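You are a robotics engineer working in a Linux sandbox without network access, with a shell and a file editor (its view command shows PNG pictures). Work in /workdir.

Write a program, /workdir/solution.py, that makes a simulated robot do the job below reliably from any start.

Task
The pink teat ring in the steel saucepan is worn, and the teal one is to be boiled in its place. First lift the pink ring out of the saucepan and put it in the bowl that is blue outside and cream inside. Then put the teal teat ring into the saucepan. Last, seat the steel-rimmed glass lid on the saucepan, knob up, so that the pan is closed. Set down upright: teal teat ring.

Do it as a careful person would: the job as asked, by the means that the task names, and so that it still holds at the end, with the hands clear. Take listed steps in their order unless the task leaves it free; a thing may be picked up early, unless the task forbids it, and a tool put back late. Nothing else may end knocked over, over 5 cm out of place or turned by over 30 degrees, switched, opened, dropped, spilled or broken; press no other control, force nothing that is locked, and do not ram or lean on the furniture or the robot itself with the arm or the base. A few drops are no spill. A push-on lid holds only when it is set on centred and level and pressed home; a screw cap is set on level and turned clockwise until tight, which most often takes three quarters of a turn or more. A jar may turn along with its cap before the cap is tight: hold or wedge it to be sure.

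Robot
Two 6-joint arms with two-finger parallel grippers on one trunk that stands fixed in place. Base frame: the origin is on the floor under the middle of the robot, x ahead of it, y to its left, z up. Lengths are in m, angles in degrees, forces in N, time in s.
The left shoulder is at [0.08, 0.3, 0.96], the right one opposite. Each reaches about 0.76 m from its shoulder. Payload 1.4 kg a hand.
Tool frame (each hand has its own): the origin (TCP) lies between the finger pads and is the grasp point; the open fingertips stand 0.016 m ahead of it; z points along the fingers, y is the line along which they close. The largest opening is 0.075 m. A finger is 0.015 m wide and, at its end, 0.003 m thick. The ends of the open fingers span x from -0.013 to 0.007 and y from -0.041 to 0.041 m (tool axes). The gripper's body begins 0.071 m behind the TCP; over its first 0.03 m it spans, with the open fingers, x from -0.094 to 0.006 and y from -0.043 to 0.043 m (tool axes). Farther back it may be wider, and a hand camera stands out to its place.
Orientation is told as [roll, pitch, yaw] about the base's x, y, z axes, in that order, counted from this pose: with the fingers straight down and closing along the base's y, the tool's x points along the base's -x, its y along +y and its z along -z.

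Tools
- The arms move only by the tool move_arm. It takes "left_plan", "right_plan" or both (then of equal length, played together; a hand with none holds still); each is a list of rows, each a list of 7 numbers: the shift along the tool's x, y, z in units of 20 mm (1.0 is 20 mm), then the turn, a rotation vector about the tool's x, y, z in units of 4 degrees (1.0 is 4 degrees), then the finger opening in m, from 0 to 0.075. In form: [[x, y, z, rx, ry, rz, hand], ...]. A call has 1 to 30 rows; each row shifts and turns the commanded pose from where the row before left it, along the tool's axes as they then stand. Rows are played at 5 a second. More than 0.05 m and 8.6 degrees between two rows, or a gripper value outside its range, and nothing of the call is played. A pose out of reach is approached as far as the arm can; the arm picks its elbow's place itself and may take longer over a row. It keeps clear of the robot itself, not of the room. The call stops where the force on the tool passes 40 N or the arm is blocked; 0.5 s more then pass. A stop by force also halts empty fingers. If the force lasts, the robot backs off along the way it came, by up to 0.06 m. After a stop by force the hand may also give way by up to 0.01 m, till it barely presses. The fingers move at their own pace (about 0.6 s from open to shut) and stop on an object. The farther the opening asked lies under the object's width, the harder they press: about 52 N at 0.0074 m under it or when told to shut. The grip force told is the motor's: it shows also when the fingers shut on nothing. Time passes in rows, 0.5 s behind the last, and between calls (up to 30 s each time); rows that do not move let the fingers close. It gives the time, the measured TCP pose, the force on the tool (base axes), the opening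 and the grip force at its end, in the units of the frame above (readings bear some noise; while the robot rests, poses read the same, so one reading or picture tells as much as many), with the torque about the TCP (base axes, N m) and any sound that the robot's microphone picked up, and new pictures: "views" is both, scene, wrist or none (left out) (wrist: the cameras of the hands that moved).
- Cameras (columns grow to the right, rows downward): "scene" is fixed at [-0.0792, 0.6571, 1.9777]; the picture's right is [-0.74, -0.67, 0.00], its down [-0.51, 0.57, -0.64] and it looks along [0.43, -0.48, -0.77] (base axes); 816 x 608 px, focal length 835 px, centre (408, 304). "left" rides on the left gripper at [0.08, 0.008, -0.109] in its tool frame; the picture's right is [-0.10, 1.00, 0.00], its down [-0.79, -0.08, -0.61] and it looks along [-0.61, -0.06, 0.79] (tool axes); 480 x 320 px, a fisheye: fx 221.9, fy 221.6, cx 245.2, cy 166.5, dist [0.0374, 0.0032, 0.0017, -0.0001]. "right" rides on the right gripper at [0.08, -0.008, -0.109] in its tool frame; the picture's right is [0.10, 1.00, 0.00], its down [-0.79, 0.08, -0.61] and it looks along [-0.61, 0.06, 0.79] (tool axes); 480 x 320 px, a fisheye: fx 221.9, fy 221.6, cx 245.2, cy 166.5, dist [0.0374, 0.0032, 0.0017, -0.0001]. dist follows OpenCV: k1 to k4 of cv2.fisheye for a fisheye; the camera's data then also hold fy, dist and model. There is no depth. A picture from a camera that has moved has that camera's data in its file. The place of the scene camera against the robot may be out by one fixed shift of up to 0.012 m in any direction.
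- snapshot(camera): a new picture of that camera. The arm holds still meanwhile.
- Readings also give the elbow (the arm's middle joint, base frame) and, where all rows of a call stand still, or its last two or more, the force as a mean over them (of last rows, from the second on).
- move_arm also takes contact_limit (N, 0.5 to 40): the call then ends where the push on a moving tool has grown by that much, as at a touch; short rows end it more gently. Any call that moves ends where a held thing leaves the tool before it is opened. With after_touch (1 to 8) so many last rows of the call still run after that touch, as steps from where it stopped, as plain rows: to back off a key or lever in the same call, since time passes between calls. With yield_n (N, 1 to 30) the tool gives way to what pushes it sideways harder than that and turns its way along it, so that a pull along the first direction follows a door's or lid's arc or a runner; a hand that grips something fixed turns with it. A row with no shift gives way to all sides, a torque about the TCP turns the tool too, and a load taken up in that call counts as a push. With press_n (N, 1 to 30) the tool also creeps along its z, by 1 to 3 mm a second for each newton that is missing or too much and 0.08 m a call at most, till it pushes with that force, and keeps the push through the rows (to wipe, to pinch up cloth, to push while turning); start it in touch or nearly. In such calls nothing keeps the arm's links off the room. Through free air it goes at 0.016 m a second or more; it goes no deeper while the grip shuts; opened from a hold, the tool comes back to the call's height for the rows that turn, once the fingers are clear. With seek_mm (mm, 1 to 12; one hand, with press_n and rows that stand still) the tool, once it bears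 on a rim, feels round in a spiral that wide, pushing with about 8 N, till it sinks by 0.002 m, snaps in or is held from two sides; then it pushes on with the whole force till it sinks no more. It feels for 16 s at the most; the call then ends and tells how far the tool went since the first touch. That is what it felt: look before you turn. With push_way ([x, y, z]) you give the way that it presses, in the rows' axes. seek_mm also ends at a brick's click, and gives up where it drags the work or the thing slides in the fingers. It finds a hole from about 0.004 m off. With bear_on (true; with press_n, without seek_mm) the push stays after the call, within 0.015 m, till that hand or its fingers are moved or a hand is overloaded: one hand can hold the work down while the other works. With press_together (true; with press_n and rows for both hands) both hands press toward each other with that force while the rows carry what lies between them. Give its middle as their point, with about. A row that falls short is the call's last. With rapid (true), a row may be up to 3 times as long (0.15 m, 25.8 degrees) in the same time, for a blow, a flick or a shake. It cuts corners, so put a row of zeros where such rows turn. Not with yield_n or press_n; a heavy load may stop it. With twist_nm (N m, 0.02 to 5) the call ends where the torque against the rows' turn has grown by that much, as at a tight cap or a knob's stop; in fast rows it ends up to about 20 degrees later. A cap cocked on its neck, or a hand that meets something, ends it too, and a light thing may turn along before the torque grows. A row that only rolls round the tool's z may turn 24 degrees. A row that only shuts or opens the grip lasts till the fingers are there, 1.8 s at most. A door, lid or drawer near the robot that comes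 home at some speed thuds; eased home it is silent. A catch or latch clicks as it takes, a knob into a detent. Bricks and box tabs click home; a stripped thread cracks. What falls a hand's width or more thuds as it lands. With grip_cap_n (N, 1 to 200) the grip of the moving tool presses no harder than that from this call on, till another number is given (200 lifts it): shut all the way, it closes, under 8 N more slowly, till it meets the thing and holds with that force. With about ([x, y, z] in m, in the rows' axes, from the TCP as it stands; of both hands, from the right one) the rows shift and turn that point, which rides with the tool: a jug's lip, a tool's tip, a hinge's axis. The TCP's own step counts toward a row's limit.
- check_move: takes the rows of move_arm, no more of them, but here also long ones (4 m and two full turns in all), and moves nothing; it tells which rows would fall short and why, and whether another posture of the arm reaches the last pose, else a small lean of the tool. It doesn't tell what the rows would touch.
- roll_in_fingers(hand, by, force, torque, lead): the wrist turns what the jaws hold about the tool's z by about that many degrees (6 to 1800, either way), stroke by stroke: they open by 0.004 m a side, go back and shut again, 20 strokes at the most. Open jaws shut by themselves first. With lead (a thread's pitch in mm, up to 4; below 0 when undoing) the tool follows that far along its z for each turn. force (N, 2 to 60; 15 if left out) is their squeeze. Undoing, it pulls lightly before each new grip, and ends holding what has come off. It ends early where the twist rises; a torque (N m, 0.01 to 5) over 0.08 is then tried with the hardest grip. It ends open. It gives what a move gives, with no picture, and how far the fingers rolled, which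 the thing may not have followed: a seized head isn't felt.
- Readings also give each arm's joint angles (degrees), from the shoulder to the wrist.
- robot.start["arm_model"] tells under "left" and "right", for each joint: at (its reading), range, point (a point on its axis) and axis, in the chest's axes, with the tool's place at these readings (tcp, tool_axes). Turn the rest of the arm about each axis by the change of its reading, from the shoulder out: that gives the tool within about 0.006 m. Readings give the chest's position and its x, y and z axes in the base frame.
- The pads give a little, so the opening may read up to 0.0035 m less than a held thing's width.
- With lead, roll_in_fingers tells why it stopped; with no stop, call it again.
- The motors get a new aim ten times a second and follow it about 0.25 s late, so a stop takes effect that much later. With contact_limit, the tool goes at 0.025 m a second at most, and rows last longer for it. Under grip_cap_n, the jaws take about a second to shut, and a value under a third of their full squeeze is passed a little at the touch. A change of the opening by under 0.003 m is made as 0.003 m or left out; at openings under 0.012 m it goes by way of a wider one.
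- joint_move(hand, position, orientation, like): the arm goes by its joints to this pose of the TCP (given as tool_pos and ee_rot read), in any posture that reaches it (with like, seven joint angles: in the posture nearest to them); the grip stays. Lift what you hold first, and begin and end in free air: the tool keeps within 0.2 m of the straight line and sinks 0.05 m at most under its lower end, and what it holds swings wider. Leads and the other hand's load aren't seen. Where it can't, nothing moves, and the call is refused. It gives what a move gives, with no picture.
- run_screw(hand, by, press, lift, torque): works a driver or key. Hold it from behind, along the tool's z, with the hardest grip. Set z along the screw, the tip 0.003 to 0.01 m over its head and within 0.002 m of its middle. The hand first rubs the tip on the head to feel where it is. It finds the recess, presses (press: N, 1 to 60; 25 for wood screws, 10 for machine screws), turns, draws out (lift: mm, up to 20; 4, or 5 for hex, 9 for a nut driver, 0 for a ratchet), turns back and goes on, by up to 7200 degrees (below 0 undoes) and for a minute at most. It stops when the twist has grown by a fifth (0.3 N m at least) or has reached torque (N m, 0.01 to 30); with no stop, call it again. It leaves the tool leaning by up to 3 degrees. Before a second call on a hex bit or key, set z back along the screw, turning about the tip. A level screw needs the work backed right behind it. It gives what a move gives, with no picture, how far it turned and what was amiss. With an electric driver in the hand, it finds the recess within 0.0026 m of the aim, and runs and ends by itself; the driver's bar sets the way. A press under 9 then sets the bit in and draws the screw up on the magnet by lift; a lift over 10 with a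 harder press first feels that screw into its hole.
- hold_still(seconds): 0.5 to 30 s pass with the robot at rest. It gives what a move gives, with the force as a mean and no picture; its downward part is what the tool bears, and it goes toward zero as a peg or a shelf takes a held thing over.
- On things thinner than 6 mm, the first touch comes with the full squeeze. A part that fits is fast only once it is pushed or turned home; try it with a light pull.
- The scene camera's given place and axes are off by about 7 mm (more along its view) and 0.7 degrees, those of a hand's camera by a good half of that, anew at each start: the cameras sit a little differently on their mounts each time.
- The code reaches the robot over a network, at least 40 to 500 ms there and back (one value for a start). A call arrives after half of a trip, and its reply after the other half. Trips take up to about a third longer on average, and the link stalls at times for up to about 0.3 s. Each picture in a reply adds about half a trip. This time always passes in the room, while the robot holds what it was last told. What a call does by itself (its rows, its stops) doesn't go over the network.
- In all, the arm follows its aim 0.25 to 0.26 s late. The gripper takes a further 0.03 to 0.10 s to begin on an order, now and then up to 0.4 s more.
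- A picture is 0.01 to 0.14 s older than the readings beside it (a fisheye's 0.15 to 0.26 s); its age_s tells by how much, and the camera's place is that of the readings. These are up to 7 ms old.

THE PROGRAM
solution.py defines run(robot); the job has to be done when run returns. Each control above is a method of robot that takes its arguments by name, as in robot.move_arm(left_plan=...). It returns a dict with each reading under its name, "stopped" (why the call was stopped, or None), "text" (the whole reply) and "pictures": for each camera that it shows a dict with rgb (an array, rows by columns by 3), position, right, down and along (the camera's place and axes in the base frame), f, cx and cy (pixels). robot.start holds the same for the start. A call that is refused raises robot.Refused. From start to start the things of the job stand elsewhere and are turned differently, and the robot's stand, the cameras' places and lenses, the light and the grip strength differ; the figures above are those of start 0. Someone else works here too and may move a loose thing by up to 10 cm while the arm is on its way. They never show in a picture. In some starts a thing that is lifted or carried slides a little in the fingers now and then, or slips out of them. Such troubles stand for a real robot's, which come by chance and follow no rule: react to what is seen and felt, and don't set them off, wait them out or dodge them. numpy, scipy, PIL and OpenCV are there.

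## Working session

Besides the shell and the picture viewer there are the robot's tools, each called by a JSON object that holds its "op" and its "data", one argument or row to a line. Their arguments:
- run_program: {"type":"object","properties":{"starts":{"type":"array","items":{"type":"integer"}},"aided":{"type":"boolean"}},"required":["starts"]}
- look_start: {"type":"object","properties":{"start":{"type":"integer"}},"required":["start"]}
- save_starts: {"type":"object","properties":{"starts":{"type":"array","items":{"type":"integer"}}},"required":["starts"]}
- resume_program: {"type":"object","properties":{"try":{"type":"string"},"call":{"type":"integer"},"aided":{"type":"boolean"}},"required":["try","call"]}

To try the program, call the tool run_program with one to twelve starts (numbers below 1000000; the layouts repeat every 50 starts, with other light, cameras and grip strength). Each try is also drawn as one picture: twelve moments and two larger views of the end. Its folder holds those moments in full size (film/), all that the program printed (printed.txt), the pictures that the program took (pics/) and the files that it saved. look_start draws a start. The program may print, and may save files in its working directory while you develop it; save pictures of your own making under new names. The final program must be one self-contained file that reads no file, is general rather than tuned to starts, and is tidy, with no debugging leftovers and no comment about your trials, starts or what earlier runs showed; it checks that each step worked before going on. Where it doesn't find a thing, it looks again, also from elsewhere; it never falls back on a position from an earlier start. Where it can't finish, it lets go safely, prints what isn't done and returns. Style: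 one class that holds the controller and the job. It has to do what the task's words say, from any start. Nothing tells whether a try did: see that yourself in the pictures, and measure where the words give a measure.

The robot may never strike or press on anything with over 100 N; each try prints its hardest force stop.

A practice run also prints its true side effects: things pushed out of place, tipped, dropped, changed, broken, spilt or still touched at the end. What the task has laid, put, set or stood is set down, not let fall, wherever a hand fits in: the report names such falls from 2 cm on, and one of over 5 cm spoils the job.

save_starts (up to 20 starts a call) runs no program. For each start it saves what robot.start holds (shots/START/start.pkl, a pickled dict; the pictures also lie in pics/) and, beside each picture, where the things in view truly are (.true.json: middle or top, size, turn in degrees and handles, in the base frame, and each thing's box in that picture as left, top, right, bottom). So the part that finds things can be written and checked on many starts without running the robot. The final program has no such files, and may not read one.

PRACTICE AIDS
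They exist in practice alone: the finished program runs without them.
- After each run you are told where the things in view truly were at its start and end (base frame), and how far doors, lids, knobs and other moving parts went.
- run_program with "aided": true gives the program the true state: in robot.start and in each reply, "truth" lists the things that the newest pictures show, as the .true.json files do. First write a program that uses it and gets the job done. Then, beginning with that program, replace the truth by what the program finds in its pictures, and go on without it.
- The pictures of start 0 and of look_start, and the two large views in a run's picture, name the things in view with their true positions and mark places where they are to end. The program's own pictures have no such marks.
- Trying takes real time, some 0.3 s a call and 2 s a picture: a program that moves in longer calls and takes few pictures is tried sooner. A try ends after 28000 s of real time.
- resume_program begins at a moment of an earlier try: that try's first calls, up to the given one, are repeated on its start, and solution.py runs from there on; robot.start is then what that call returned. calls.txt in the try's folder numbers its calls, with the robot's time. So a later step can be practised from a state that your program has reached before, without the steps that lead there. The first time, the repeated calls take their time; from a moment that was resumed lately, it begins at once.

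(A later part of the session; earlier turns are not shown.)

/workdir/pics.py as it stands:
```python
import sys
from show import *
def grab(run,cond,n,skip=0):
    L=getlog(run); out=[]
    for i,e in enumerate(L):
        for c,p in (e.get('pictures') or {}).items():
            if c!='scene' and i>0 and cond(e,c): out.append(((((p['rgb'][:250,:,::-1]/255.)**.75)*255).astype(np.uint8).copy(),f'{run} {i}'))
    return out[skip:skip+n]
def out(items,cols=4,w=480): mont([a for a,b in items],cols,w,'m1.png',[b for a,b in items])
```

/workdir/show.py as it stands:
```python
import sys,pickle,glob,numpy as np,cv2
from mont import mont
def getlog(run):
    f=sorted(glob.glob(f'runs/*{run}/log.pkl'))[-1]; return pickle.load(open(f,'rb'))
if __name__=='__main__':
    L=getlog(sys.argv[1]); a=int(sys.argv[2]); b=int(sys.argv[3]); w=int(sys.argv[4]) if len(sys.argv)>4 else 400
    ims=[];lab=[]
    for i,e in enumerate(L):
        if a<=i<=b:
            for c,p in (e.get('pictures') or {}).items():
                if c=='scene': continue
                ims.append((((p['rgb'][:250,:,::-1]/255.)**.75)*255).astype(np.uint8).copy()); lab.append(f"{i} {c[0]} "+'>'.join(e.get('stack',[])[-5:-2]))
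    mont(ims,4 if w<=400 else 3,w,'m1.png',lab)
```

{"op": "run_program", "data": {
  "starts": [25,202,203,205,207,208,209,211,212,213,216,218],
  "aided": true
}}

```text
start 25: the program ran to its end; ended at 184 s after 124 calls; force stops 0; side effects: none; picture: runs/016_start25/film.png
truly, at the start (base frame, m): teat ring middle [0.5, -0.07, 0.881], turned -90.0 degrees; cereal bowl middle [0.497, -0.323, 0.884], turned -88.0 degrees; teat ring middle [0.691, 0.079, 0.876], turned 70.0 degrees; saucepan middle [0.583, -0.07, 0.899], turned 0.0 degrees; saucepan lid middle [0.424, 0.257, 0.879], turned -121.0 degrees; top drawer middle [0.549, 0.097, 0.706], slid to 0.0 (shut 0.0, open 0.38); kitchen scale tare button middle [0.632, -0.479, 0.869], slid to -0.0 (shut 0.0, open 0.002); teat cover middle [0.637, 0.483, 0.875], turned -90.0 degrees; kitchen scale middle [0.715, -0.42, 0.859], turned -87.0 degrees; pan cupboard left door middle [0.369, -0.386, 0.454], turned to 0.0 degrees (shut 0.0, open 100.0)
truly, at the end (base frame, m): teat ring middle [0.492, -0.325, 0.884], turned -122.0 degrees; cereal bowl middle [0.497, -0.323, 0.884], turned -88.0 degrees; teat ring middle [0.502, -0.07, 0.881], turned 48.0 degrees; saucepan middle [0.583, -0.07, 0.899], turned 0.0 degrees; saucepan lid middle [0.5, -0.069, 0.966], turned -154.0 degrees; kitchen scale tare button middle [0.632, -0.479, 0.869], slid to -0.0 (shut 0.0, open 0.002); teat cover middle [0.637, 0.483, 0.875], turned -90.0 degrees
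truly, parts that move: top drawer slides from 0 (shut) to 380 (open) mm: 0 at the start, 0 to 0 on the way, 0 at the end; kitchen scale tare button slides from 0 (shut) to 2 (open) mm: -0 at the start, -0 to -0 on the way, -0 at the end; pan cupboard left door turns from 0 (shut) to 100 (open) degrees: 0 at the start, 0 to 0 on the way, 0 at the end; microwave door turns from 0 (shut) to 100 (open) degrees: 0 at the start, 0 to 0 on the way, 0 at the end; kettle switch turns from 0 (shut) to 14 (open) degrees: 0 at the start, 0 to 0 on the way, 0 at the end; kettle lid turns from 0 (shut) to 85 (open) degrees: -0 at the start, -0 to -0 on the way, -0 at the end

start 202: the program ran to its end; ended at 171 s after 115 calls; force stops 0; side effects: none; picture: runs/016_start202/film.png
truly, at the start (base frame, m): teat ring middle [0.5, 0.08, 0.881], turned -90.0 degrees; cereal bowl middle [0.471, -0.2, 0.884], turned -7.0 degrees; teat ring middle [0.698, 0.275, 0.876], turned -25.0 degrees; saucepan middle [0.583, 0.08, 0.899], turned 0.0 degrees; saucepan lid middle [0.527, 0.292, 0.879], turned -76.0 degrees; top drawer middle [0.549, 0.247, 0.706], slid to 0.0 (shut 0.0, open 0.38); spare teat cover middle [0.8, 0.3, 0.875], turned -90.0 degrees; kitchen scale middle [0.715, -0.27, 0.859], turned -87.0 degrees; teat cover middle [0.637, 0.633, 0.875], turned -90.0 degrees; middle drawer middle [0.539, 0.247, 0.478], slid to 0.0 (shut 0.0, open 0.38); pan cupboard left door middle [0.369, -0.236, 0.454], turned to 0.0 degrees (shut 0.0, open 100.0)
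truly, at the end (base frame, m): teat ring middle [0.469, -0.202, 0.884], turned -117.0 degrees; cereal bowl middle [0.471, -0.2, 0.884], turned -7.0 degrees; teat ring middle [0.499, 0.078, 0.881], turned -28.0 degrees; saucepan middle [0.583, 0.08, 0.899], turned 0.0 degrees; saucepan lid middle [0.501, 0.081, 0.966], turned -101.0 degrees
truly, parts that move: top drawer slides from 0 (shut) to 380 (open) mm: 0 at the start, 0 to 0 on the way, 0 at the end; middle drawer slides from 0 (shut) to 380 (open) mm: 0 at the start, 0 to 0 on the way, 0 at the end; pan cupboard left door turns from 0 (shut) to 100 (open) degrees: 0 at the start, 0 to 0 on the way, 0 at the end; kitchen scale tare button slides from 0 (shut) to 2 (open) mm: -0 at the start, -0 to -0 on the way, -0 at the end; microwave door turns from 0 (shut) to 100 (open) degrees: 0 at the start, 0 to 0 on the way, 0 at the end; kettle switch turns from 0 (shut) to 14 (open) degrees: 0 at the start, 0 to 0 on the way, 0 at the end

start 203: the program ran to its end; ended at 154 s after 113 calls; force stops 0; side effects: none; picture: runs/016_start203/film.png
truly, at the start (base frame, m): teat ring middle [0.5, 0.08, 0.881], turned -90.0 degrees; cereal bowl middle [0.447, -0.253, 0.884], turned 177.0 degrees; teat ring middle [0.704, 0.226, 0.876], turned 159.0 degrees; saucepan middle [0.583, 0.08, 0.899], turned 0.0 degrees; saucepan lid middle [0.449, 0.336, 0.879], turned -51.0 degrees; top drawer middle [0.549, 0.247, 0.706], slid to 0.0 (shut 0.0, open 0.38); kitchen scale tare button middle [0.632, -0.329, 0.869], slid to -0.0 (shut 0.0, open 0.002); kitchen scale middle [0.715, -0.27, 0.859], turned -87.0 degrees; pan cupboard left door middle [0.369, -0.236, 0.454], turned to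 0.0 degrees (shut 0.0, open 100.0)
truly, at the end (base frame, m): teat ring middle [0.446, -0.256, 0.884], turned -125.0 degrees; cereal bowl middle [0.447, -0.253, 0.884], turned 177.0 degrees; teat ring middle [0.499, 0.081, 0.881], turned 141.0 degrees; saucepan middle [0.583, 0.08, 0.899], turned 0.0 degrees; saucepan lid middle [0.501, 0.081, 0.965], turned -83.0 degrees; kitchen scale tare button middle [0.632, -0.329, 0.869], slid to -0.0 (shut 0.0, open 0.002)
truly, parts that move: top drawer slides from 0 (shut) to 380 (open) mm: 0 at the start, 0 to 0 on the way, 0 at the end; kitchen scale tare button slides from 0 (shut) to 2 (open) mm: -0 at the start, -0 to -0 on the way, -0 at the end; pan cupboard left door turns from 0 (shut) to 100 (open) degrees: 0 at the start, 0 to 0 on the way, 0 at the end; microwave door turns from 0 (shut) to 100 (open) degrees: 0 at the start, 0 to 0 on the way, 0 at the end; kettle switch turns from 0 (shut) to 14 (open) degrees: 0 at the start, 0 to 0 on the way, 0 at the end; middle drawer slides from 0 (shut) to 380 (open) mm: 0 at the start, 0 to 0 on the way, 0 at the end

start 205: the program ran to its end; ended at 164 s after 115 calls; force stops 0; side effects: none; picture: runs/016_start205/film.png
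truly, at the start (base frame, m): teat ring middle [0.55, 0.08, 0.881], turned -90.0 degrees; cereal bowl middle [0.465, -0.27, 0.884], turned 75.0 degrees; teat ring middle [0.718, 0.251, 0.876], turned -14.0 degrees; saucepan middle [0.633, 0.08, 0.899], turned 0.0 degrees; saucepan lid middle [0.547, 0.371, 0.879], turned -111.0 degrees; top drawer middle [0.599, 0.247, 0.706], slid to 0.0 (shut 0.0, open 0.38); kitchen scale tare button middle [0.682, -0.329, 0.869], slid to -0.0 (shut 0.0, open 0.002); teat cover middle [0.687, 0.633, 0.875], turned -90.0 degrees; pan cupboard left door middle [0.419, -0.236, 0.454], turned to 0.0 degrees (shut 0.0, open 100.0)
truly, at the end (base frame, m): teat ring middle [0.466, -0.271, 0.884], turned -125.0 degrees; cereal bowl middle [0.465, -0.27, 0.884], turned 75.0 degrees; teat ring middle [0.55, 0.083, 0.881], turned -34.0 degrees; saucepan middle [0.633, 0.08, 0.899], turned 0.0 degrees; saucepan lid middle [0.551, 0.08, 0.966], turned -144.0 degrees
truly, parts that move: top drawer slides from 0 (shut) to 380 (open) mm: 0 at the start, 0 to 0 on the way, 0 at the end; kitchen scale tare button slides from 0 (shut) to 2 (open) mm: -0 at the start, -0 to -0 on the way, -0 at the end; pan cupboard left door turns from 0 (shut) to 100 (open) degrees: 0 at the start, 0 to 0 on the way, 0 at the end; microwave door turns from 0 (shut) to 100 (open) degrees: 0 at the start, 0 to 0 on the way, 0 at the end; kettle switch turns from 0 (shut) to 14 (open) degrees: 0 at the start, 0 to 0 on the way, 0 at the end; middle drawer slides from 0 (shut) to 380 (open) mm: 0 at the start, 0 to 0 on the way, 0 at the end

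start 207: the program ran to its end; ended at 259 s after 159 calls; force stops 0; side effects: none; picture: runs/016_start207/film.png
truly, at the start (base frame, m): teat ring middle [0.55, -0.02, 0.881], turned -90.0 degrees; cereal bowl middle [0.477, -0.294, 0.884], turned -128.0 degrees; teat ring middle [0.727, 0.206, 0.876], turned 3.0 degrees; saucepan middle [0.633, -0.02, 0.899], turned 0.0 degrees; saucepan lid middle [0.48, 0.235, 0.879], turned -111.0 degrees; top drawer middle [0.599, 0.147, 0.706], slid to 0.0 (shut 0.0, open 0.38); teat cover middle [0.687, 0.533, 0.875], turned -90.0 degrees; pan cupboard left door middle [0.419, -0.336, 0.454], turned to 0.0 degrees (shut 0.0, open 100.0)
truly, at the end (base frame, m): teat ring middle [0.476, -0.295, 0.884], turned -118.0 degrees; cereal bowl middle [0.477, -0.294, 0.884], turned -128.0 degrees; teat ring middle [0.552, -0.016, 0.881], turned -24.0 degrees; saucepan middle [0.633, -0.02, 0.899], turned 0.0 degrees; saucepan lid middle [0.551, -0.02, 0.965], turned -136.0 degrees
truly, parts that move: top drawer slides from 0 (shut) to 380 (open) mm: 0 at the start, 0 to 0 on the way, 0 at the end; pan cupboard left door turns from 0 (shut) to 100 (open) degrees: 0 at the start, 0 to 0 on the way, 0 at the end; kitchen scale tare button slides from 0 (shut) to 2 (open) mm: -0 at the start, -0 to -0 on the way, -0 at the end; kettle switch turns from 0 (shut) to 14 (open) degrees: 0 at the start, 0 to 0 on the way, 0 at the end; kettle lid turns from 0 (shut) to 85 (open) degrees: -0 at the start, -0 to -0 on the way, -0 at the end; middle drawer slides from 0 (shut) to 380 (open) mm: 0 at the start, 0 to 0 on the way, 0 at the end

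start 208: the program ran to its end; ended at 212 s after 125 calls; force stops 0; side effects: none; picture: runs/016_start208/film.png
truly, at the start (base frame, m): teat ring middle [0.5, -0.02, 0.881], turned -90.0 degrees; cereal bowl middle [0.473, -0.3, 0.884], turned -130.0 degrees; teat ring middle [0.717, 0.117, 0.876], turned 160.0 degrees; saucepan middle [0.583, -0.02, 0.899], turned 0.0 degrees; saucepan lid middle [0.501, 0.254, 0.879], turned -148.0 degrees; top drawer middle [0.549, 0.147, 0.706], slid to 0.0 (shut 0.0, open 0.38); teat cover middle [0.637, 0.533, 0.875], turned -90.0 degrees; kitchen scale tare button middle [0.632, -0.429, 0.869], slid to -0.0 (shut 0.0, open 0.002); spare teat cover middle [0.8, 0.2, 0.875], turned -90.0 degrees; kitchen scale middle [0.715, -0.37, 0.859], turned -87.0 degrees; pan cupboard left door middle [0.369, -0.336, 0.454], turned to 0.0 degrees (shut 0.0, open 100.0)
truly, at the end (base frame, m): teat ring middle [0.469, -0.299, 0.884], turned -121.0 degrees; cereal bowl middle [0.473, -0.3, 0.884], turned -130.0 degrees; teat ring middle [0.501, -0.019, 0.881], turned 113.0 degrees; saucepan middle [0.583, -0.02, 0.899], turned 0.0 degrees; saucepan lid middle [0.499, -0.019, 0.965], turned -178.0 degrees; kitchen scale tare button middle [0.632, -0.429, 0.869], slid to -0.0 (shut 0.0, open 0.002)
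truly, parts that move: top drawer slides from 0 (shut) to 380 (open) mm: 0 at the start, 0 to 0 on the way, 0 at the end; kitchen scale tare button slides from 0 (shut) to 2 (open) mm: -0 at the start, -0 to -0 on the way, -0 at the end; pan cupboard left door turns from 0 (shut) to 100 (open) degrees: 0 at the start, 0 to 0 on the way, 0 at the end; microwave door turns from 0 (shut) to 100 (open) degrees: 0 at the start, 0 to 0 on the way, 0 at the end; kettle switch turns from 0 (shut) to 14 (open) degrees: 0 at the start, 0 to 0 on the way, 0 at the end; kettle lid turns from 0 (shut) to 85 (open) degrees: -0 at the start, -0 to -0 on the way, -0 at the end; middle drawer slides from 0 (shut) to 380 (open) mm: 0 at the start, 0 to 0 on the way, 0 at the end

start 209: the program ran to its end; ended at 171 s after 100 calls; force stops 0; side effects: teat ring tipped; teat ring was dropped, not set down; picture: runs/016_start209/film.png
truly, at the start (base frame, m): teat ring middle [0.5, 0.08, 0.881], turned -90.0 degrees; cereal bowl middle [0.462, -0.211, 0.884], turned -135.0 degrees; teat ring middle [0.738, 0.253, 0.876], turned -97.0 degrees; saucepan middle [0.583, 0.08, 0.899], turned 0.0 degrees; saucepan lid middle [0.572, 0.396, 0.879], turned 126.0 degrees; top drawer middle [0.549, 0.247, 0.706], slid to 0.0 (shut 0.0, open 0.38); kitchen scale tare button middle [0.632, -0.329, 0.869], slid to -0.0 (shut 0.0, open 0.002); spare teat cover middle [0.8, 0.3, 0.875], turned -90.0 degrees; kitchen scale middle [0.715, -0.27, 0.859], turned -87.0 degrees; teat cover middle [0.637, 0.633, 0.875], turned -90.0 degrees; middle drawer middle [0.539, 0.247, 0.478], slid to 0.0 (shut 0.0, open 0.38); pan cupboard left door middle [0.369, -0.236,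 0.454], turned to 0.0 degrees (shut 0.0, open 100.0)
truly, at the end (base frame, m): teat ring middle [0.457, -0.213, 0.884], turned -118.0 degrees; cereal bowl middle [0.462, -0.211, 0.884], turned -135.0 degrees; teat ring middle [0.595, 0.128, 0.865], turned -65.0 degrees; saucepan middle [0.583, 0.08, 0.899], turned 0.0 degrees; saucepan lid middle [0.572, 0.396, 0.879], turned 126.0 degrees; teat cover middle [0.637, 0.633, 0.875], turned -90.0 degrees; kitchen scale tare button middle [0.632, -0.329, 0.869], slid to -0.0 (shut 0.0, open 0.002); top drawer middle [0.549, 0.247, 0.706], slid to 0.0 (shut 0.0, open 0.38)
truly, parts that move: top drawer slides from 0 (shut) to 380 (open) mm: 0 at the start, 0 to 0 on the way, 0 at the end; kitchen scale tare button slides from 0 (shut) to 2 (open) mm: -0 at the start, -0 to -0 on the way, -0 at the end; middle drawer slides from 0 (shut) to 380 (open) mm: 0 at the start, 0 to 0 on the way, 0 at the end; pan cupboard left door turns from 0 (shut) to 100 (open) degrees: 0 at the start, 0 to 0 on the way, 0 at the end; microwave door turns from 0 (shut) to 100 (open) degrees: 0 at the start, 0 to 0 on the way, 0 at the end; kettle switch turns from 0 (shut) to 14 (open) degrees: 0 at the start, 0 to 0 on the way, 0 at the end

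start 211: the program ran to its end; ended at 155 s after 114 calls; force stops 0; side effects: none; picture: runs/016_start211/film.png
truly, at the start (base frame, m): teat ring middle [0.5, 0.03, 0.881], turned -90.0 degrees; cereal bowl middle [0.454, -0.205, 0.884], turned -157.0 degrees; teat ring middle [0.682, 0.248, 0.876], turned -84.0 degrees; saucepan middle [0.583, 0.03, 0.899], turned 0.0 degrees; saucepan lid middle [0.458, 0.267, 0.879], turned -143.0 degrees; top drawer middle [0.549, 0.197, 0.706], slid to 0.0 (shut 0.0, open 0.38); kitchen scale middle [0.715, -0.32, 0.859], turned -87.0 degrees; pan cupboard left door middle [0.369, -0.286, 0.454], turned to 0.0 degrees (shut 0.0, open 100.0); teat cover middle [0.637, 0.583, 0.875], turned -90.0 degrees
truly, at the end (base frame, m): teat ring middle [0.451, -0.206, 0.884], turned -115.0 degrees; cereal bowl middle [0.454, -0.205, 0.884], turned -157.0 degrees; teat ring middle [0.503, 0.034, 0.881], turned -112.0 degrees; saucepan middle [0.583, 0.03, 0.899], turned 0.0 degrees; saucepan lid middle [0.5, 0.031, 0.965], turned -170.0 degrees
truly, parts that move: top drawer slides from 0 (shut) to 380 (open) mm: 0 at the start, 0 to 0 on the way, 0 at the end; pan cupboard left door turns from 0 (shut) to 100 (open) degrees: 0 at the start, 0 to 0 on the way, 0 at the end; kitchen scale tare button slides from 0 (shut) to 2 (open) mm: -0 at the start, -0 to -0 on the way, -0 at the end; kettle switch turns from 0 (shut) to 14 (open) degrees: 0 at the start, 0 to 0 on the way, 0 at the end; kettle lid turns from 0 (shut) to 85 (open) degrees: -0 at the start, -0 to -0 on the way, -0 at the end; middle drawer slides from 0 (shut) to 380 (open) mm: 0 at the start, 0 to 0 on the way, 0 at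 the end

start 212: the program ran to its end; ended at 173 s after 113 calls; force stops 0; side effects: none; picture: runs/016_start212/film.png
truly, at the start (base frame, m): teat ring middle [0.5, -0.02, 0.881], turned -90.0 degrees; cereal bowl middle [0.422, -0.225, 0.884], turned 157.0 degrees; teat ring middle [0.695, 0.136, 0.876], turned -75.0 degrees; saucepan middle [0.583, -0.02, 0.899], turned 0.0 degrees; saucepan lid middle [0.423, 0.221, 0.879], turned -107.0 degrees; kitchen scale tare button middle [0.632, -0.429, 0.869], slid to -0.0 (shut 0.0, open 0.002); kitchen scale middle [0.715, -0.37, 0.859], turned -87.0 degrees; top drawer middle [0.549, 0.147, 0.706], slid to 0.0 (shut 0.0, open 0.38); teat cover middle [0.637, 0.533, 0.875], turned -90.0 degrees; microwave door middle [0.668, -0.684, 0.991], turned to 0.0 degrees (shut 0.0, open 100.0); pan cupboard left door middle [0.369, -0.336, 0.454], turned to 0.0 degrees (shut 0.0, open 100.0)
truly, at the end (base frame, m): teat ring middle [0.421, -0.225, 0.884], turned -114.0 degrees; cereal bowl middle [0.422, -0.225, 0.884], turned 157.0 degrees; teat ring middle [0.499, -0.018, 0.881], turned -97.0 degrees; saucepan middle [0.583, -0.02, 0.899], turned 0.0 degrees; saucepan lid middle [0.501, -0.02, 0.966], turned -132.0 degrees; kitchen scale tare button middle [0.632, -0.429, 0.869], slid to -0.0 (shut 0.0, open 0.002)
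truly, parts that move: kitchen scale tare button slides from 0 (shut) to 2 (open) mm: -0 at the start, -0 to -0 on the way, -0 at the end; top drawer slides from 0 (shut) to 380 (open) mm: 0 at the start, 0 to 0 on the way, 0 at the end; microwave door turns from 0 (shut) to 100 (open) degrees: 0 at the start, 0 to 0 on the way, 0 at the end; pan cupboard left door turns from 0 (shut) to 100 (open) degrees: 0 at the start, 0 to 0 on the way, 0 at the end; kettle switch turns from 0 (shut) to 14 (open) degrees: 0 at the start, 0 to 0 on the way, 0 at the end; middle drawer slides from 0 (shut) to 380 (open) mm: 0 at the start, 0 to 0 on the way, 0 at the end

start 213: the program ran to its end; ended at 287 s after 175 calls; force stops 0; side effects: none; picture: runs/016_start213/film.png
truly, at the start (base frame, m): teat ring middle [0.55, 0.03, 0.881], turned -90.0 degrees; cereal bowl middle [0.541, -0.344, 0.884], turned -93.0 degrees; teat ring middle [0.782, 0.23, 0.876], turned -57.0 degrees; saucepan middle [0.633, 0.03, 0.899], turned 0.0 degrees; saucepan lid middle [0.548, 0.348, 0.879], turned 71.0 degrees; kitchen scale tare button middle [0.682, -0.379, 0.869], slid to -0.0 (shut 0.0, open 0.002); top drawer middle [0.599, 0.197, 0.706], slid to 0.0 (shut 0.0, open 0.38); kitchen scale middle [0.765, -0.32, 0.859], turned -87.0 degrees; teat cover middle [0.687, 0.583, 0.875], turned -90.0 degrees; pan cupboard left door middle [0.419, -0.286, 0.454], turned to 0.0 degrees (shut 0.0, open 100.0)
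truly, at the end (base frame, m): teat ring middle [0.537, -0.345, 0.884], turned -129.0 degrees; cereal bowl middle [0.541, -0.344, 0.884], turned -93.0 degrees; teat ring middle [0.55, 0.032, 0.881], turned -71.0 degrees; saucepan middle [0.633, 0.03, 0.899], turned 0.0 degrees; saucepan lid middle [0.551, 0.03, 0.965], turned 39.0 degrees
truly, parts that move: kitchen scale tare button slides from 0 (shut) to 2 (open) mm: -0 at the start, -0 to -0 on the way, -0 at the end; top drawer slides from 0 (shut) to 380 (open) mm: 0 at the start, 0 to 0 on the way, 0 at the end; pan cupboard left door turns from 0 (shut) to 100 (open) degrees: 0 at the start, 0 to 0 on the way, 0 at the end; microwave door turns from 0 (shut) to 100 (open) degrees: 0 at the start, 0 to 0 on the way, 0 at the end; kettle switch turns from 0 (shut) to 14 (open) degrees: 0 at the start, 0 to 0 on the way, 0 at the end; kettle lid turns from 0 (shut) to 85 (open) degrees: -0 at the start, -0 to -0 on the way, -0 at the end

start 216: the program ran to its end; ended at 162 s after 114 calls; force stops 0; side effects: none; picture: runs/016_start216/film.png
truly, at the start (base frame, m): teat ring middle [0.5, -0.02, 0.881], turned -90.0 degrees; cereal bowl middle [0.411, -0.275, 0.884], turned -88.0 degrees; teat ring middle [0.686, 0.114, 0.876], turned 167.0 degrees; saucepan middle [0.583, -0.02, 0.899], turned 0.0 degrees; saucepan lid middle [0.57, 0.29, 0.879], turned 29.0 degrees; kitchen scale tare button middle [0.632, -0.429, 0.869], slid to -0.0 (shut 0.0, open 0.002); kitchen scale middle [0.715, -0.37, 0.859], turned -87.0 degrees; top drawer middle [0.549, 0.147, 0.706], slid to 0.0 (shut 0.0, open 0.38); teat cover middle [0.637, 0.533, 0.875], turned -90.0 degrees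; measuring jug middle [0.83, -0.247, 0.922], turned -90.0 degrees; spare teat cover middle [0.8, 0.2, 0.875], turned -90.0 degrees; microwave door middle [0.668, -0.684, 0.991], turned to 0.0 degrees (shut 0.0, open 100.0); kettle base middle [0.86, -0.04, 0.861], turned -90.0 degrees
truly, at the end (base frame, m): teat ring middle [0.411, -0.274, 0.884], turned -117.0 degrees; cereal bowl middle [0.411, -0.275, 0.884], turned -88.0 degrees; teat ring middle [0.504, -0.017, 0.881], turned 144.0 degrees; saucepan middle [0.583, -0.02, 0.899], turned 0.0 degrees; saucepan lid middle [0.5, -0.019, 0.966], turned -7.0 degrees; kitchen scale tare button middle [0.632, -0.429, 0.869], slid to -0.0 (shut 0.0, open 0.002)
truly, parts that move: kitchen scale tare button slides from 0 (shut) to 2 (open) mm: -0 at the start, -0 to -0 on the way, -0 at the end; top drawer slides from 0 (shut) to 380 (open) mm: 0 at the start, 0 to 0 on the way, 0 at the end; microwave door turns from 0 (shut) to 100 (open) degrees: 0 at the start, 0 to 0 on the way, 0 at the end; kettle switch turns from 0 (shut) to 14 (open) degrees: 0 at the start, 0 to 0 on the way, 0 at the end; middle drawer slides from 0 (shut) to 380 (open) mm: 0 at the start, 0 to 0 on the way, 0 at the end; kettle lid turns from 0 (shut) to 85 (open) degrees: -0 at the start, -0 to -0 on the way, -0 at the end

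start 218: the program ran to its end; ended at 177 s after 124 calls; force stops 0; side effects: none; picture: runs/016_start218/film.png
truly, at the start (base frame, m): teat ring middle [0.55, 0.08, 0.881], turned -90.0 degrees; cereal bowl middle [0.499, -0.203, 0.884], turned 50.0 degrees; teat ring middle [0.595, 0.273, 0.876], turned 167.0 degrees; saucepan middle [0.633, 0.08, 0.899], turned 0.0 degrees; saucepan lid middle [0.555, 0.436, 0.879], turned 156.0 degrees; top drawer middle [0.599, 0.247, 0.706], slid to 0.0 (shut 0.0, open 0.38); kitchen scale tare button middle [0.682, -0.329, 0.869], slid to -0.0 (shut 0.0, open 0.002); teat cover middle [0.687, 0.633, 0.875], turned -90.0 degrees; pan cupboard left door middle [0.419, -0.236, 0.454], turned to 0.0 degrees (shut 0.0, open 100.0)
truly, at the end (base frame, m): teat ring middle [0.496, -0.202, 0.884], turned -115.0 degrees; cereal bowl middle [0.499, -0.203, 0.884], turned 50.0 degrees; teat ring middle [0.548, 0.083, 0.881], turned 147.0 degrees; saucepan middle [0.633, 0.08, 0.899], turned 0.0 degrees; saucepan lid middle [0.55, 0.081, 0.965], turned 115.0 degrees
truly, parts that move: top drawer slides from 0 (shut) to 380 (open) mm: 0 at the start, 0 to 0 on the way, 0 at the end; kitchen scale tare button slides from 0 (shut) to 2 (open) mm: -0 at the start, -0 to -0 on the way, -0 at the end; pan cupboard left door turns from 0 (shut) to 100 (open) degrees: 0 at the start, 0 to 0 on the way, 0 at the end; microwave door turns from 0 (shut) to 100 (open) degrees: 0 at the start, 0 to 0 on the way, 0 at the end; middle drawer slides from 0 (shut) to 380 (open) mm: 0 at the start, 0 to 0 on the way, 0 at the end; kettle lid turns from 0 (shut) to 85 (open) degrees: -0 at the start, -0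 to -0 on the way, -0 at the end
```

```bash
cd /workdir && for s in 209 207 213; do echo "=== $s"; cut -c1-130 runs/016_start$s/out.txt | grep -v "^locate.*True" | tail -n +22 | head -75; done
```

```text
=== 209
teal 0.07 True s0.92 [ 4.2 -1.3 -3.8] err [ 2.9 -1.6  1. ]
teal 0.042 True s0.90 [0.7 0.3 0.6] err [-3.9  0.8 -6.8]
teal 0.018 True s0.84 [ 0.4 -0.9  0.5] err [ 5.6 -0.4  9.6]
NOTE teal final [-6.3 -0.6  0.7]
  held [14.  -1.4 -1. ] [4.5 0.2] s0.95 0.0212
teal release 0.0 42.0 0.0 cost 7.7 reach 0.1079 room 0.0151 off 18.9
STOPPED 69 stopped in row 7 (left hand): the held thing left the tool; the commanded pose is now the measured one
locate teal 0.0 False s1.00 [0. 0. 0.]
locate teal 75.0 False s1.00 [0. 0. 0.]
locate teal -75.0 False s1.00 [0. 0. 0.]
locate teal 0.0 False s0.99 [ 0.1 -0.   0.5]
locate teal 75.0 False s0.51 [ 0.1  0.3 -0.9]
locate teal -75.0 False s0.00 [ 4.6 -0.   3.4]
Traceback (most recent call last):
  File "solution.py", line 8, in run
    try: J.run()
         ~~~~~^^
  File "/workdir/job.py", line 797, in run
    self.transfer("left", "teal", "pan")
    ~~~~~~~~~~~~~^^^^^^^^^^^^^^^^^^^^^^^
  File "/workdir/job.py", line 782, in transfer
    self.locate(hand, name)
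    ~~~~~~~~~~~^^^^^^^^^^^^
  File "/workdir/job.py", line 590, in locate
    raise RuntimeError(f"the {name} was not found")
RuntimeError: the teal was not found

=== 207
teal plan 0.0 56.0 0.0 cost 11.6 reach 0.0202 room 0.0184
teal 0.07 True s0.79 [-3.1 -4.7  1.3] err [-0.3 -4.3  1.2]
teal 0.042 True s0.75 [-0.9  0.3  0.6] err [-3.7  0.6 -5.7]
teal 0.018 True s0.73 [-1.7  0.2  0.5] err [ 3.3 -0.5  2.3]
NOTE teal final [-3.9  0.1  0.6]
  held [ 7.5 -1.5 -6.8] [3.3 0.2] s0.96 0.0104
teal release 0.0 44.0 0.0 cost 4.4 reach 0.0478 room 0.0157 off 13.9
  held [ 5.7 -3.3 -8.3] [12.8 -6.3] s0.96 0.0104
teal release 0.0 44.0 0.0 cost 4.9 reach 0.0495 room 0.0155 off 14.7
  held [ 4.8 -3.1 -7.5] [10.6 -5.8] s0.96 0.0104
put 0.13 True s1.00 [ 1.8  1.2 -0.6] err [-3.2 -0.9 11.5]
  held [ 6.2 -4.2 -8.6] [12.6 -5.9] s0.95 0.0104
put 0.07 True s0.98 [-1.  -0.4 -0. ] err [-0.6  0.2  7. ]
  held not seen
put 0.042 True s0.71 [-0.5 -1.9  0.8] err [-3.6  0.9 -9.1]
put 0.018 False s0.00 [0. 0. 0.] err [ 4.3 -1.8  3.8]
put -0.002 False s0.00 [0. 0. 0.] err [ 0.3 -0.4  4.6]
put -0.002 False s0.00 [0. 0. 0.] err [0.4 0.  1.1]
check teal [ 0.5  3.8 -0.1] 0.0
check lid [-71.1 255.2 -87.7] 0.0
lid plan 0.0 48.0 0.0 cost 4.8 reach 0.1859 room 0.0526
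lid 0.07 True s0.64 [ 0.7 -0.5 -1.2] err [0.5 0.9 5.6]
lid 0.042 False s0.49 [0. 0. 0.] err [-0.   0.5  0.6]
check lid [-70.5 253.7 -87.6] 0.0
lid plan 0.0 48.0 0.0 cost 4.8 reach 0.1845 room 0.0526
lid 0.07 True s0.66 [ 0.1  0.8 -1.4] err [0.3 0.4 5.9]
lid 0.042 False s0.49 [0. 0. 0.] err [-0.1  0.4 -0.5]
check lid [-70.6 253.7 -87.6] 0.0
lid plan 0.0 48.0 0.0 cost 4.8 reach 0.1847 room 0.0526
lid 0.07 True s0.64 [ 0.1  0.2 -1.4] err [0.5 0.9 4.7]
lid 0.042 False s0.49 [0. 0. 0.] err [-1.   0.9 -0.2]
check lid [-71.7 253.4 -88.3] 0.0
lid plan 0.0 48.0 0.0 cost 4.8 reach 0.1874 room 0.0526
lid 0.07 True s0.60 [ 1.5  0.3 -0.8] err [0.4 1.5 3.8]
lid 0.042 False s0.49 [0. 0. 0.] err [0.8 0.2 2.2]
check lid [-71.2 253.1 -87.9] 0.0
lid plan 0.0 48.0 0.0 cost 4.8 reach 0.1861 room 0.0526
lid 0.07 True s0.66 [ 1.2  0.7 -1. ] err [0.8 1.  6.1]
lid 0.042 False s0.49 [0. 0. 0.] err [-0.2  0.4  0.2]
check lid [-71.4 252.9 -87.8] 0.0
lid plan 0.0 48.0 0.0 cost 4.8 reach 0.1865 room 0.0526
lid 0.07 True s0.63 [ 1.3  1.  -1.1] err [0.9 2.9 5.5]
lid 0.042 True s0.50 [ 0.1 -2.8  0.6] err [-0.7  0.3 -0.4]
lid 0.018 False s0.49 [0. 0. 0.] err [-2.   0.4 -3.6]
NOTE lid final [-5.7  0.3  0.7]
  held [ 6.7 -0.7 -2.8] [3.9 0.1] s0.34 0.0403
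lid release 0.0 48.0 0.0 cost 0.1 reach 0.0225 room 0.0568 off 0.7
  held [ 5.8 -3.8 -2.6] [-0.6 -1.3] s0.42 0.0403
lid release 0.0 48.0 0.0 cost 0.0 reach 0.0245 room 0.0571 off 0.2
  held [ 6.  -3.4 -2. ] [ 0.1 -0. ] s0.28 0.0403
put 0.046 True s1.00 [0.4 1.4 1.3] err [ 1.4 -3.3  5.3]
  held [ 5.7 -3.5 -1.8] [ 0.8 -0.4] s0.37 0.0403
put 0.046 True s0.96 [ 0.3 -0.2  0.7] err [  1.3  -1.  -14.3]
put 0.028 False s0.00 [0. 0. 0.] err [ 0.1 -0.6  1. ]
put 0.012 False s0.00 [0. 0. 0.] err [ 0.5 -0.7 -0.4]
put -0.003 False s0.00 [0. 0. 0.] err [ 0.8 -0.   3.6]
check lid [-1.3 -0.5 -1.8] 0.6
=== 213
teal 0.07 True s0.94 [ 1.9  5.2 -2.8] err [1.4 0.2 5.8]
teal 0.042 True s0.83 [-2.7  2.1  1.9] err [-2.7  0.9 -7.8]
teal 0.018 True s0.79 [-0.4  2.3  0.3] err [ 2.2 -0.2  2.5]
NOTE teal final [ 0.5  0.9 -0.4]
  held [ 13.4  -1.2 -11. ] [ -6. -20.] s0.95 0.0102
teal release 0.0 50.0 5.0 cost 8.5 reach 0.0851 room 0.0149 off 19.7
  held [  7.2  -3.8 -15. ] [18.2 -6.5] s0.96 0.0099
  held [  7.2  -3.9 -15. ] [18. -6.] s0.96 0.0099
teal release 0.0 50.0 5.0 cost 9.2 reach 0.0845 room 0.0146 off 20.1
  held [  6.   -3.7 -14.6] [15.3 -9.3] s0.95 0.009
put 0.13 True s1.00 [2.3 1.3 0.3] err [-3.6  3.3  1.4]
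  held [  7.1  -4.4 -15.5] [16.  -9.8] s0.95 0.009
put 0.07 True s0.96 [0.6 0.6 0.2] err [ 0.7 -0.9  5.7]
  held not seen
put 0.042 True s0.78 [1.2 1.9 0.3] err [-1.   0.3 -2.5]
put 0.018 False s0.00 [0. 0. 0.] err [-3.9  0.2 -3.2]
put -0.002 False s0.00 [0. 0. 0.] err [1.7 0.2 0.6]
check teal [-1.   2.5 -0.1] 0.0
check lid [ -9.1 311.2 -84.4] 0.0
lid plan 0.0 44.0 0.0 cost 4.4 reach 0.1235 room 0.0535
lid 0.07 True s0.78 [ 4.1  0.5 -2.8] err [ 0.6 -0.8  8.1]
lid 0.042 True s0.64 [-0.3  1.5  0. ] err [ 0.  -0.3  0.1]
lid 0.018 False s0.49 [0. 0. 0.] err [-4.9 -0.4 -6.9]
NOTE lid final [-0.3 -0.   0.6]
STOPPED 102 stopped in row 7 (left hand): the held thing left the tool; the commanded pose is now the measured one
check lid [-34.4 307.6 -83.2] 0.0
lid plan 0.0 44.0 0.0 cost 4.4 reach 0.1387 room 0.0535
lid 0.07 True s0.75 [ 2.7  2.8 -4.2] err [0.  0.9 7.5]
lid 0.042 True s0.64 [-0.7  0.3  0.1] err [-0.2 -1.3 -0.5]
lid 0.018 True s0.52 [0.5 0.8 0.4] err [-3.7 -1.2 -5. ]
NOTE lid final [-2.4 -0.8 -0.1]
  held [ 1.9  0.3 -8.2] [ 4.6 -2.8] s0.55 0.04
lid release 0.0 46.0 -5.0 cost 0.6 reach 0.0244 room 0.0605 off 1.6
  held [ 2.4 -1.2 -8.2] [-2.  -2.4] s0.55 0.04
  held [ 2.5 -1.2 -8.1] [-2.9 -1.6] s0.54 0.04
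lid release 0.0 46.0 -5.0 cost 0.7 reach 0.0185 room 0.0606 off 1.7
  held [ 2.4 -1.3 -8.5] [ 1.4 -1.3] s0.46 0.04
put 0.046 False s0.00 [0. 0. 0.] err [ 4.1 -4.5 -4.7]
  held [ 2.4 -1.8 -8.1] [-2.2  1.1] s0.58 0.04
put 0.046 True s0.79 [21.7 -0.6 25.7] err [-1.7  1.  14.6]
lid release 0.0 48.0 -5.0 cost 5.4 reach 0.0122 room 0.0596 off 3.6
  held [ 2.5 -1.4 -8.1] [-1.9  0.4] s0.51 0.04
  held [ 2.9 -1.6 -8.1] [-4.2  0.8] s0.50 0.04
  held [ 2.8 -1.7 -8. ] [-3.9  1.9] s0.52 0.04
lid release 0.0 46.0 -5.0 cost 0.5 reach 0.0244 room 0.0606 off 1.5
  held [ 2.2 -1.5 -8.2] [-0.1  0.4] s0.56 0.04
put 0.046 True s1.00 [0.9 5.5 1.8] err [ 0.4 -2.6 12. ]
  held [ 1.7 -1.4 -8.3] [ 1.8 -1.3] s0.55 0.04
put 0.046 True s0.79 [-10.5   5.8   1.8] err [ -0.2   0.9 -21.9]
put 0.028 False s0.00 [0. 0. 0.] err [ 1.9 -1.5  5.4]
put 0.012 False s0.00 [0. 0. 0.] err [-0.5  0.4 -0.1]
put -0.003 False s0.00 [0. 0. 0.] err [ 2.7 -1.2  9.9]
put -0.003 False s0.00 [0. 0. 0.] err [ 4.3 -2.5  7.8]
check lid [-4.2 -0.4  0.1] 7.5
lid plan 0.0 40.0 0.0 cost 4.0 reach 0.0423 room 0.0602
lid 0.07 True s0.60 [ 0.5  1.1 -2.2] err [ 0.  -1.2  1.4]
lid 0.042 True s0.61 [1.8 1.  0.2] err [-3.3  0.3 16.1]
lid 0.018 False s0.49 [0. 0. 0.] err [ 0.3 -2.1  1.2]
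NOTE lid final [-0.4 -1.  -0.2]
  held [ 4.5 -2.5 -2.2] [ 8.9 -6.9] s0.38 0.0403
lid release 0.0 48.0 0.0 cost 0.6 reach 0.0560 room 0.0561 off 1.6
  held [ 5.1 -2.4 -1.5] [ 1.3 -1.6] s0.33 0.0403
  held [ 5.1 -2.5 -1.3] [-0.9  0.5] s0.33 0.0403
lid release 0.0 50.0 0.0 cost 0.4 reach 0.0451 room 0.0555 off 1.2
  held [ 5.3 -2.7 -1.4] [ 0.2 -0.3] s0.33 0.0403
put 0.046 True s1.00 [2.2 4.5 0.4] err [-0.6  1.  11. ]
  held [ 5.3 -2.8 -1.5] [ 0.3 -0.4] s0.37 0.0403
put 0.046 True s0.97 [ 0.3  1.  -0.2] err [ 1.  -3.5 -1.1]
put 0.028 False s0.00 [0. 0. 0.] err [  0.2  -0.  -11.8]
put 0.012 False s0.00 [0. 0. 0.] err [ 0.7 -0.   3.5]
put -0.003 False s0.00 [0. 0. 0.] err [ 1.2 -2.   4.9]
put -0.003 False s0.00 [0. 0. 0.] err [ 2.4 -1.   4.7]
check lid [-3.  -2.4  2. ] 1.0
```

```bash
cd /workdir && cat > t_c.py <<'E'
from pics import *
L=getlog('016_start209')
for i in range(62,76):
    e=L[i]; print(i,e['call'],e['stack'][2:],e['time'],e['left_tool_pos'],e['left_ee_rot'],e['left_finger_gap'],e['left_grip_force'],len(e['args'].get('left_plan',[])))
print(L[69]['text'])
items=[]
for i,e in enumerate(L):
    for c,p in (e.get('pictures') or {}).items():
        if i>=66:
            im=p['rgb'][:,:,::-1]
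            items.append(((((im/255.)**.75)*255).astype(np.uint8).copy(),f'{i} {c}'))
out(items[:12])
L=getlog('016_start213')
for i in range(99,106):
    e=L[i]; print(i,e['call'],e['stack'][2:],e['time'],e['left_tool_pos'],e['left_ee_rot'],e['left_finger_gap'],e['left_grip_force'],len(e['args'].get('left_plan',[])))
print(L[102]['text'])
E
python t_c.py; cat runs/016_start209/printed.txt | head; ls runs/016_start209
```

```text
62 move_arm ['pick', 'approach', 'see', 'look', 'play'] 99.3 [0.7078, 0.2572, 0.9196] [-1.4, -53.7, -3.2] 0.045 0.0 1
63 move_arm ['pick', 'approach', 'move', 'play'] 100.7 [0.7339, 0.2551, 0.9103] [-1.4, -55.0, -3.2] 0.045 0.1 2
64 move_arm ['pick', 'approach', 'see', 'look', 'play'] 101.6 [0.7352, 0.2551, 0.9127] [-1.4, -55.3, -3.2] 0.045 0.1 1
65 move_arm ['pick', 'approach', 'move', 'play'] 103.0 [0.7388, 0.2547, 0.8806] [-1.4, -54.3, -3.2] 0.045 0.0 2
66 move_arm ['pick', 'set_grip', 'play'] 106.0 [0.7401, 0.2541, 0.8801] [-1.3, -54.5, -3.3] 0.0212 13.2 3
67 move_arm ['pick', 'lift', 'move', 'play'] 109.0 [0.6769, 0.2593, 1.0011] [-1.3, -52.8, -3.2] 0.0212 13.2 11
68 move_arm ['pick', 'look', 'play'] 109.9 [0.6769, 0.2594, 1.0012] [-1.3, -52.8, -3.2] 0.0212 12.9 1
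69 move_arm ['put', 'locate', 'confirm', 'go_and_face', 'move', 'play'] 113.4 [0.5144, 0.1686, 1.0271] [-0.2, -44.6, -18.6] 0.0 40.0 10
70 move_arm ['put', 'locate', 'confirm', 'see', 'look', 'play'] 114.4 [0.5143, 0.1686, 1.0271] [-0.2, -44.6, -18.6] 0.0 40.0 1
71 move_arm ['put', 'locate', 'confirm', 'go_and_face', 'move', 'play'] 116.3 [0.4769, 0.0954, 1.0259] [-1.8, -23.2, -24.9] 0.0 40.2 5
72 move_arm ['put', 'locate', 'confirm', 'see', 'look', 'play'] 117.2 [0.4768, 0.0953, 1.0258] [-1.8, -23.2, -24.9] 0.0 40.4 1
73 move_arm ['put', 'locate', 'confirm', 'see', 'look', 'play'] 118.4 [0.4768, 0.0953, 1.0258] [-1.8, -23.2, -24.9] 0.0 40.6 1
74 move_arm ['put', 'lift', 'move', 'play'] 119.5 [0.4766, 0.0954, 1.0259] [-1.8, -23.2, -24.8] 0.0 39.6 1
75 move_arm ['set_grip', 'play'] 121.2 [0.4755, 0.0956, 1.0247] [-1.8, -22.7, -24.9] 0.0446 0.1 3
time: 113.4
left_tool_pos: [0.5144, 0.1686, 1.0271]
left_ee_rot: [-0.2, -44.6, -18.6]
left_force: [2.2, -0.4, 1.8]
left_wrist_torque: [0.01, 0.06, 0.02]
left_finger_gap: 0.0
left_grip_force: 40.0
left_joint angles: [15.5, 14.0, 0.0, 86.9, 34.5, 87.6, -2.2]
left_elbow: [0.1408, 0.2781, 1.2159]
right_tool_pos: [0.2617, -0.3296, 1.0533]
right_ee_rot: [0.3, -25.4, -7.9]
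right_force: [0.8, -0.3, -0.6]
right_wrist_torque: [-0.01, -0.03, 0.01]
right_finger_gap: 0.0446
right_grip_force: 0.1
right_joint angles: [-8.7, -25.7, 0.0, 108.2, 72.1, 89.4, -0.7]
right_elbow: [-0.033, -0.2859, 1.1982]
left joints allow a turn about the tool's z of: [120.0, -120.0]
chest position: [0.0, 0.0001, 0.9599]
chest axes: [[1.0, 0.0, 0.0], [0.0, 1.0, 0.0], [0.0, 0.0, 1.0]]
heard: thud
stopped in row 7 (left hand): the held thing left the tool; the commanded pose is now the measured one
99 move_arm ['pick', 'approach', 'see', 'look', 'play'] 167.1 [0.5301, 0.3439, 0.9049] [2.7, -41.2, 3.8] 0.075 0.0 1
100 move_arm ['pick', 'approach', 'move', 'play'] 168.8 [0.5473, 0.3455, 0.8941] [2.7, -41.2, 3.8] 0.075 0.0 2
101 move_arm ['pick', 'set_grip', 'play'] 171.3 [0.5495, 0.3463, 0.896] [2.8, -41.8, 3.6] 0.04 35.8 3
102 move_arm ['pick', 'lift', 'move', 'play'] 174.5 [0.5066, 0.341, 0.9785] [2.8, -40.5, 3.5] 0.0 25.9 10
103 move_arm ['pick', 'look', 'play'] 175.5 [0.5066, 0.341, 0.9785] [2.8, -40.5, 3.5] 0.0 25.5 1
104 move_arm ['set_grip', 'play'] 177.5 [0.5066, 0.3409, 0.9785] [2.8, -40.5, 3.5] 0.075 0.0 3
105 move_arm ['locate', 'confirm', 'go_and_face', 'move', 'play'] 179.4 [0.4386, 0.3312, 1.0248] [3.0, -20.9, 3.5] 0.075 0.0 4
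time: 174.5
left_tool_pos: [0.5066, 0.341, 0.9785]
left_ee_rot: [2.8, -40.5, 3.5]
left_force: [0.3, -0.2, 0.1]
left_wrist_torque: [-0.02, 0.06, -0.01]
left_finger_gap: 0.0
left_grip_force: 25.9
left_joint angles: [-4.4, 12.1, 0.0, 98.2, 29.2, 92.2, -0.7]
left_elbow: [0.1349, 0.3059, 1.2179]
right_tool_pos: [0.2626, -0.3298, 1.0498]
right_ee_rot: [-1.4, -25.9, -7.5]
right_force: [-0.8, 0.2, -0.2]
right_wrist_torque: [0.01, -0.01, -0.01]
right_finger_gap: 0.0456
right_grip_force: 0.0
right_joint angles: [-7.2, -26.2, 0.0, 109.5, 70.9, 91.5, 0.3]
right_elbow: [-0.0361, -0.2881, 1.197]
left joints allow a turn about the tool's z of: [120.0, -120.0]
chest position: [-0.0003, -0.0, 0.9599]
chest axes: [[1.0, 0.0, 0.0], [0.0, 1.0, 0.0], [0.0, 0.0, 1.0]]
stopped in row 7 (left hand): the held thing left the tool; the commanded pose is now the measured one
calls.txt
film
film.png
log.pkl
out.txt
pics
printed.txt
solution.py
```

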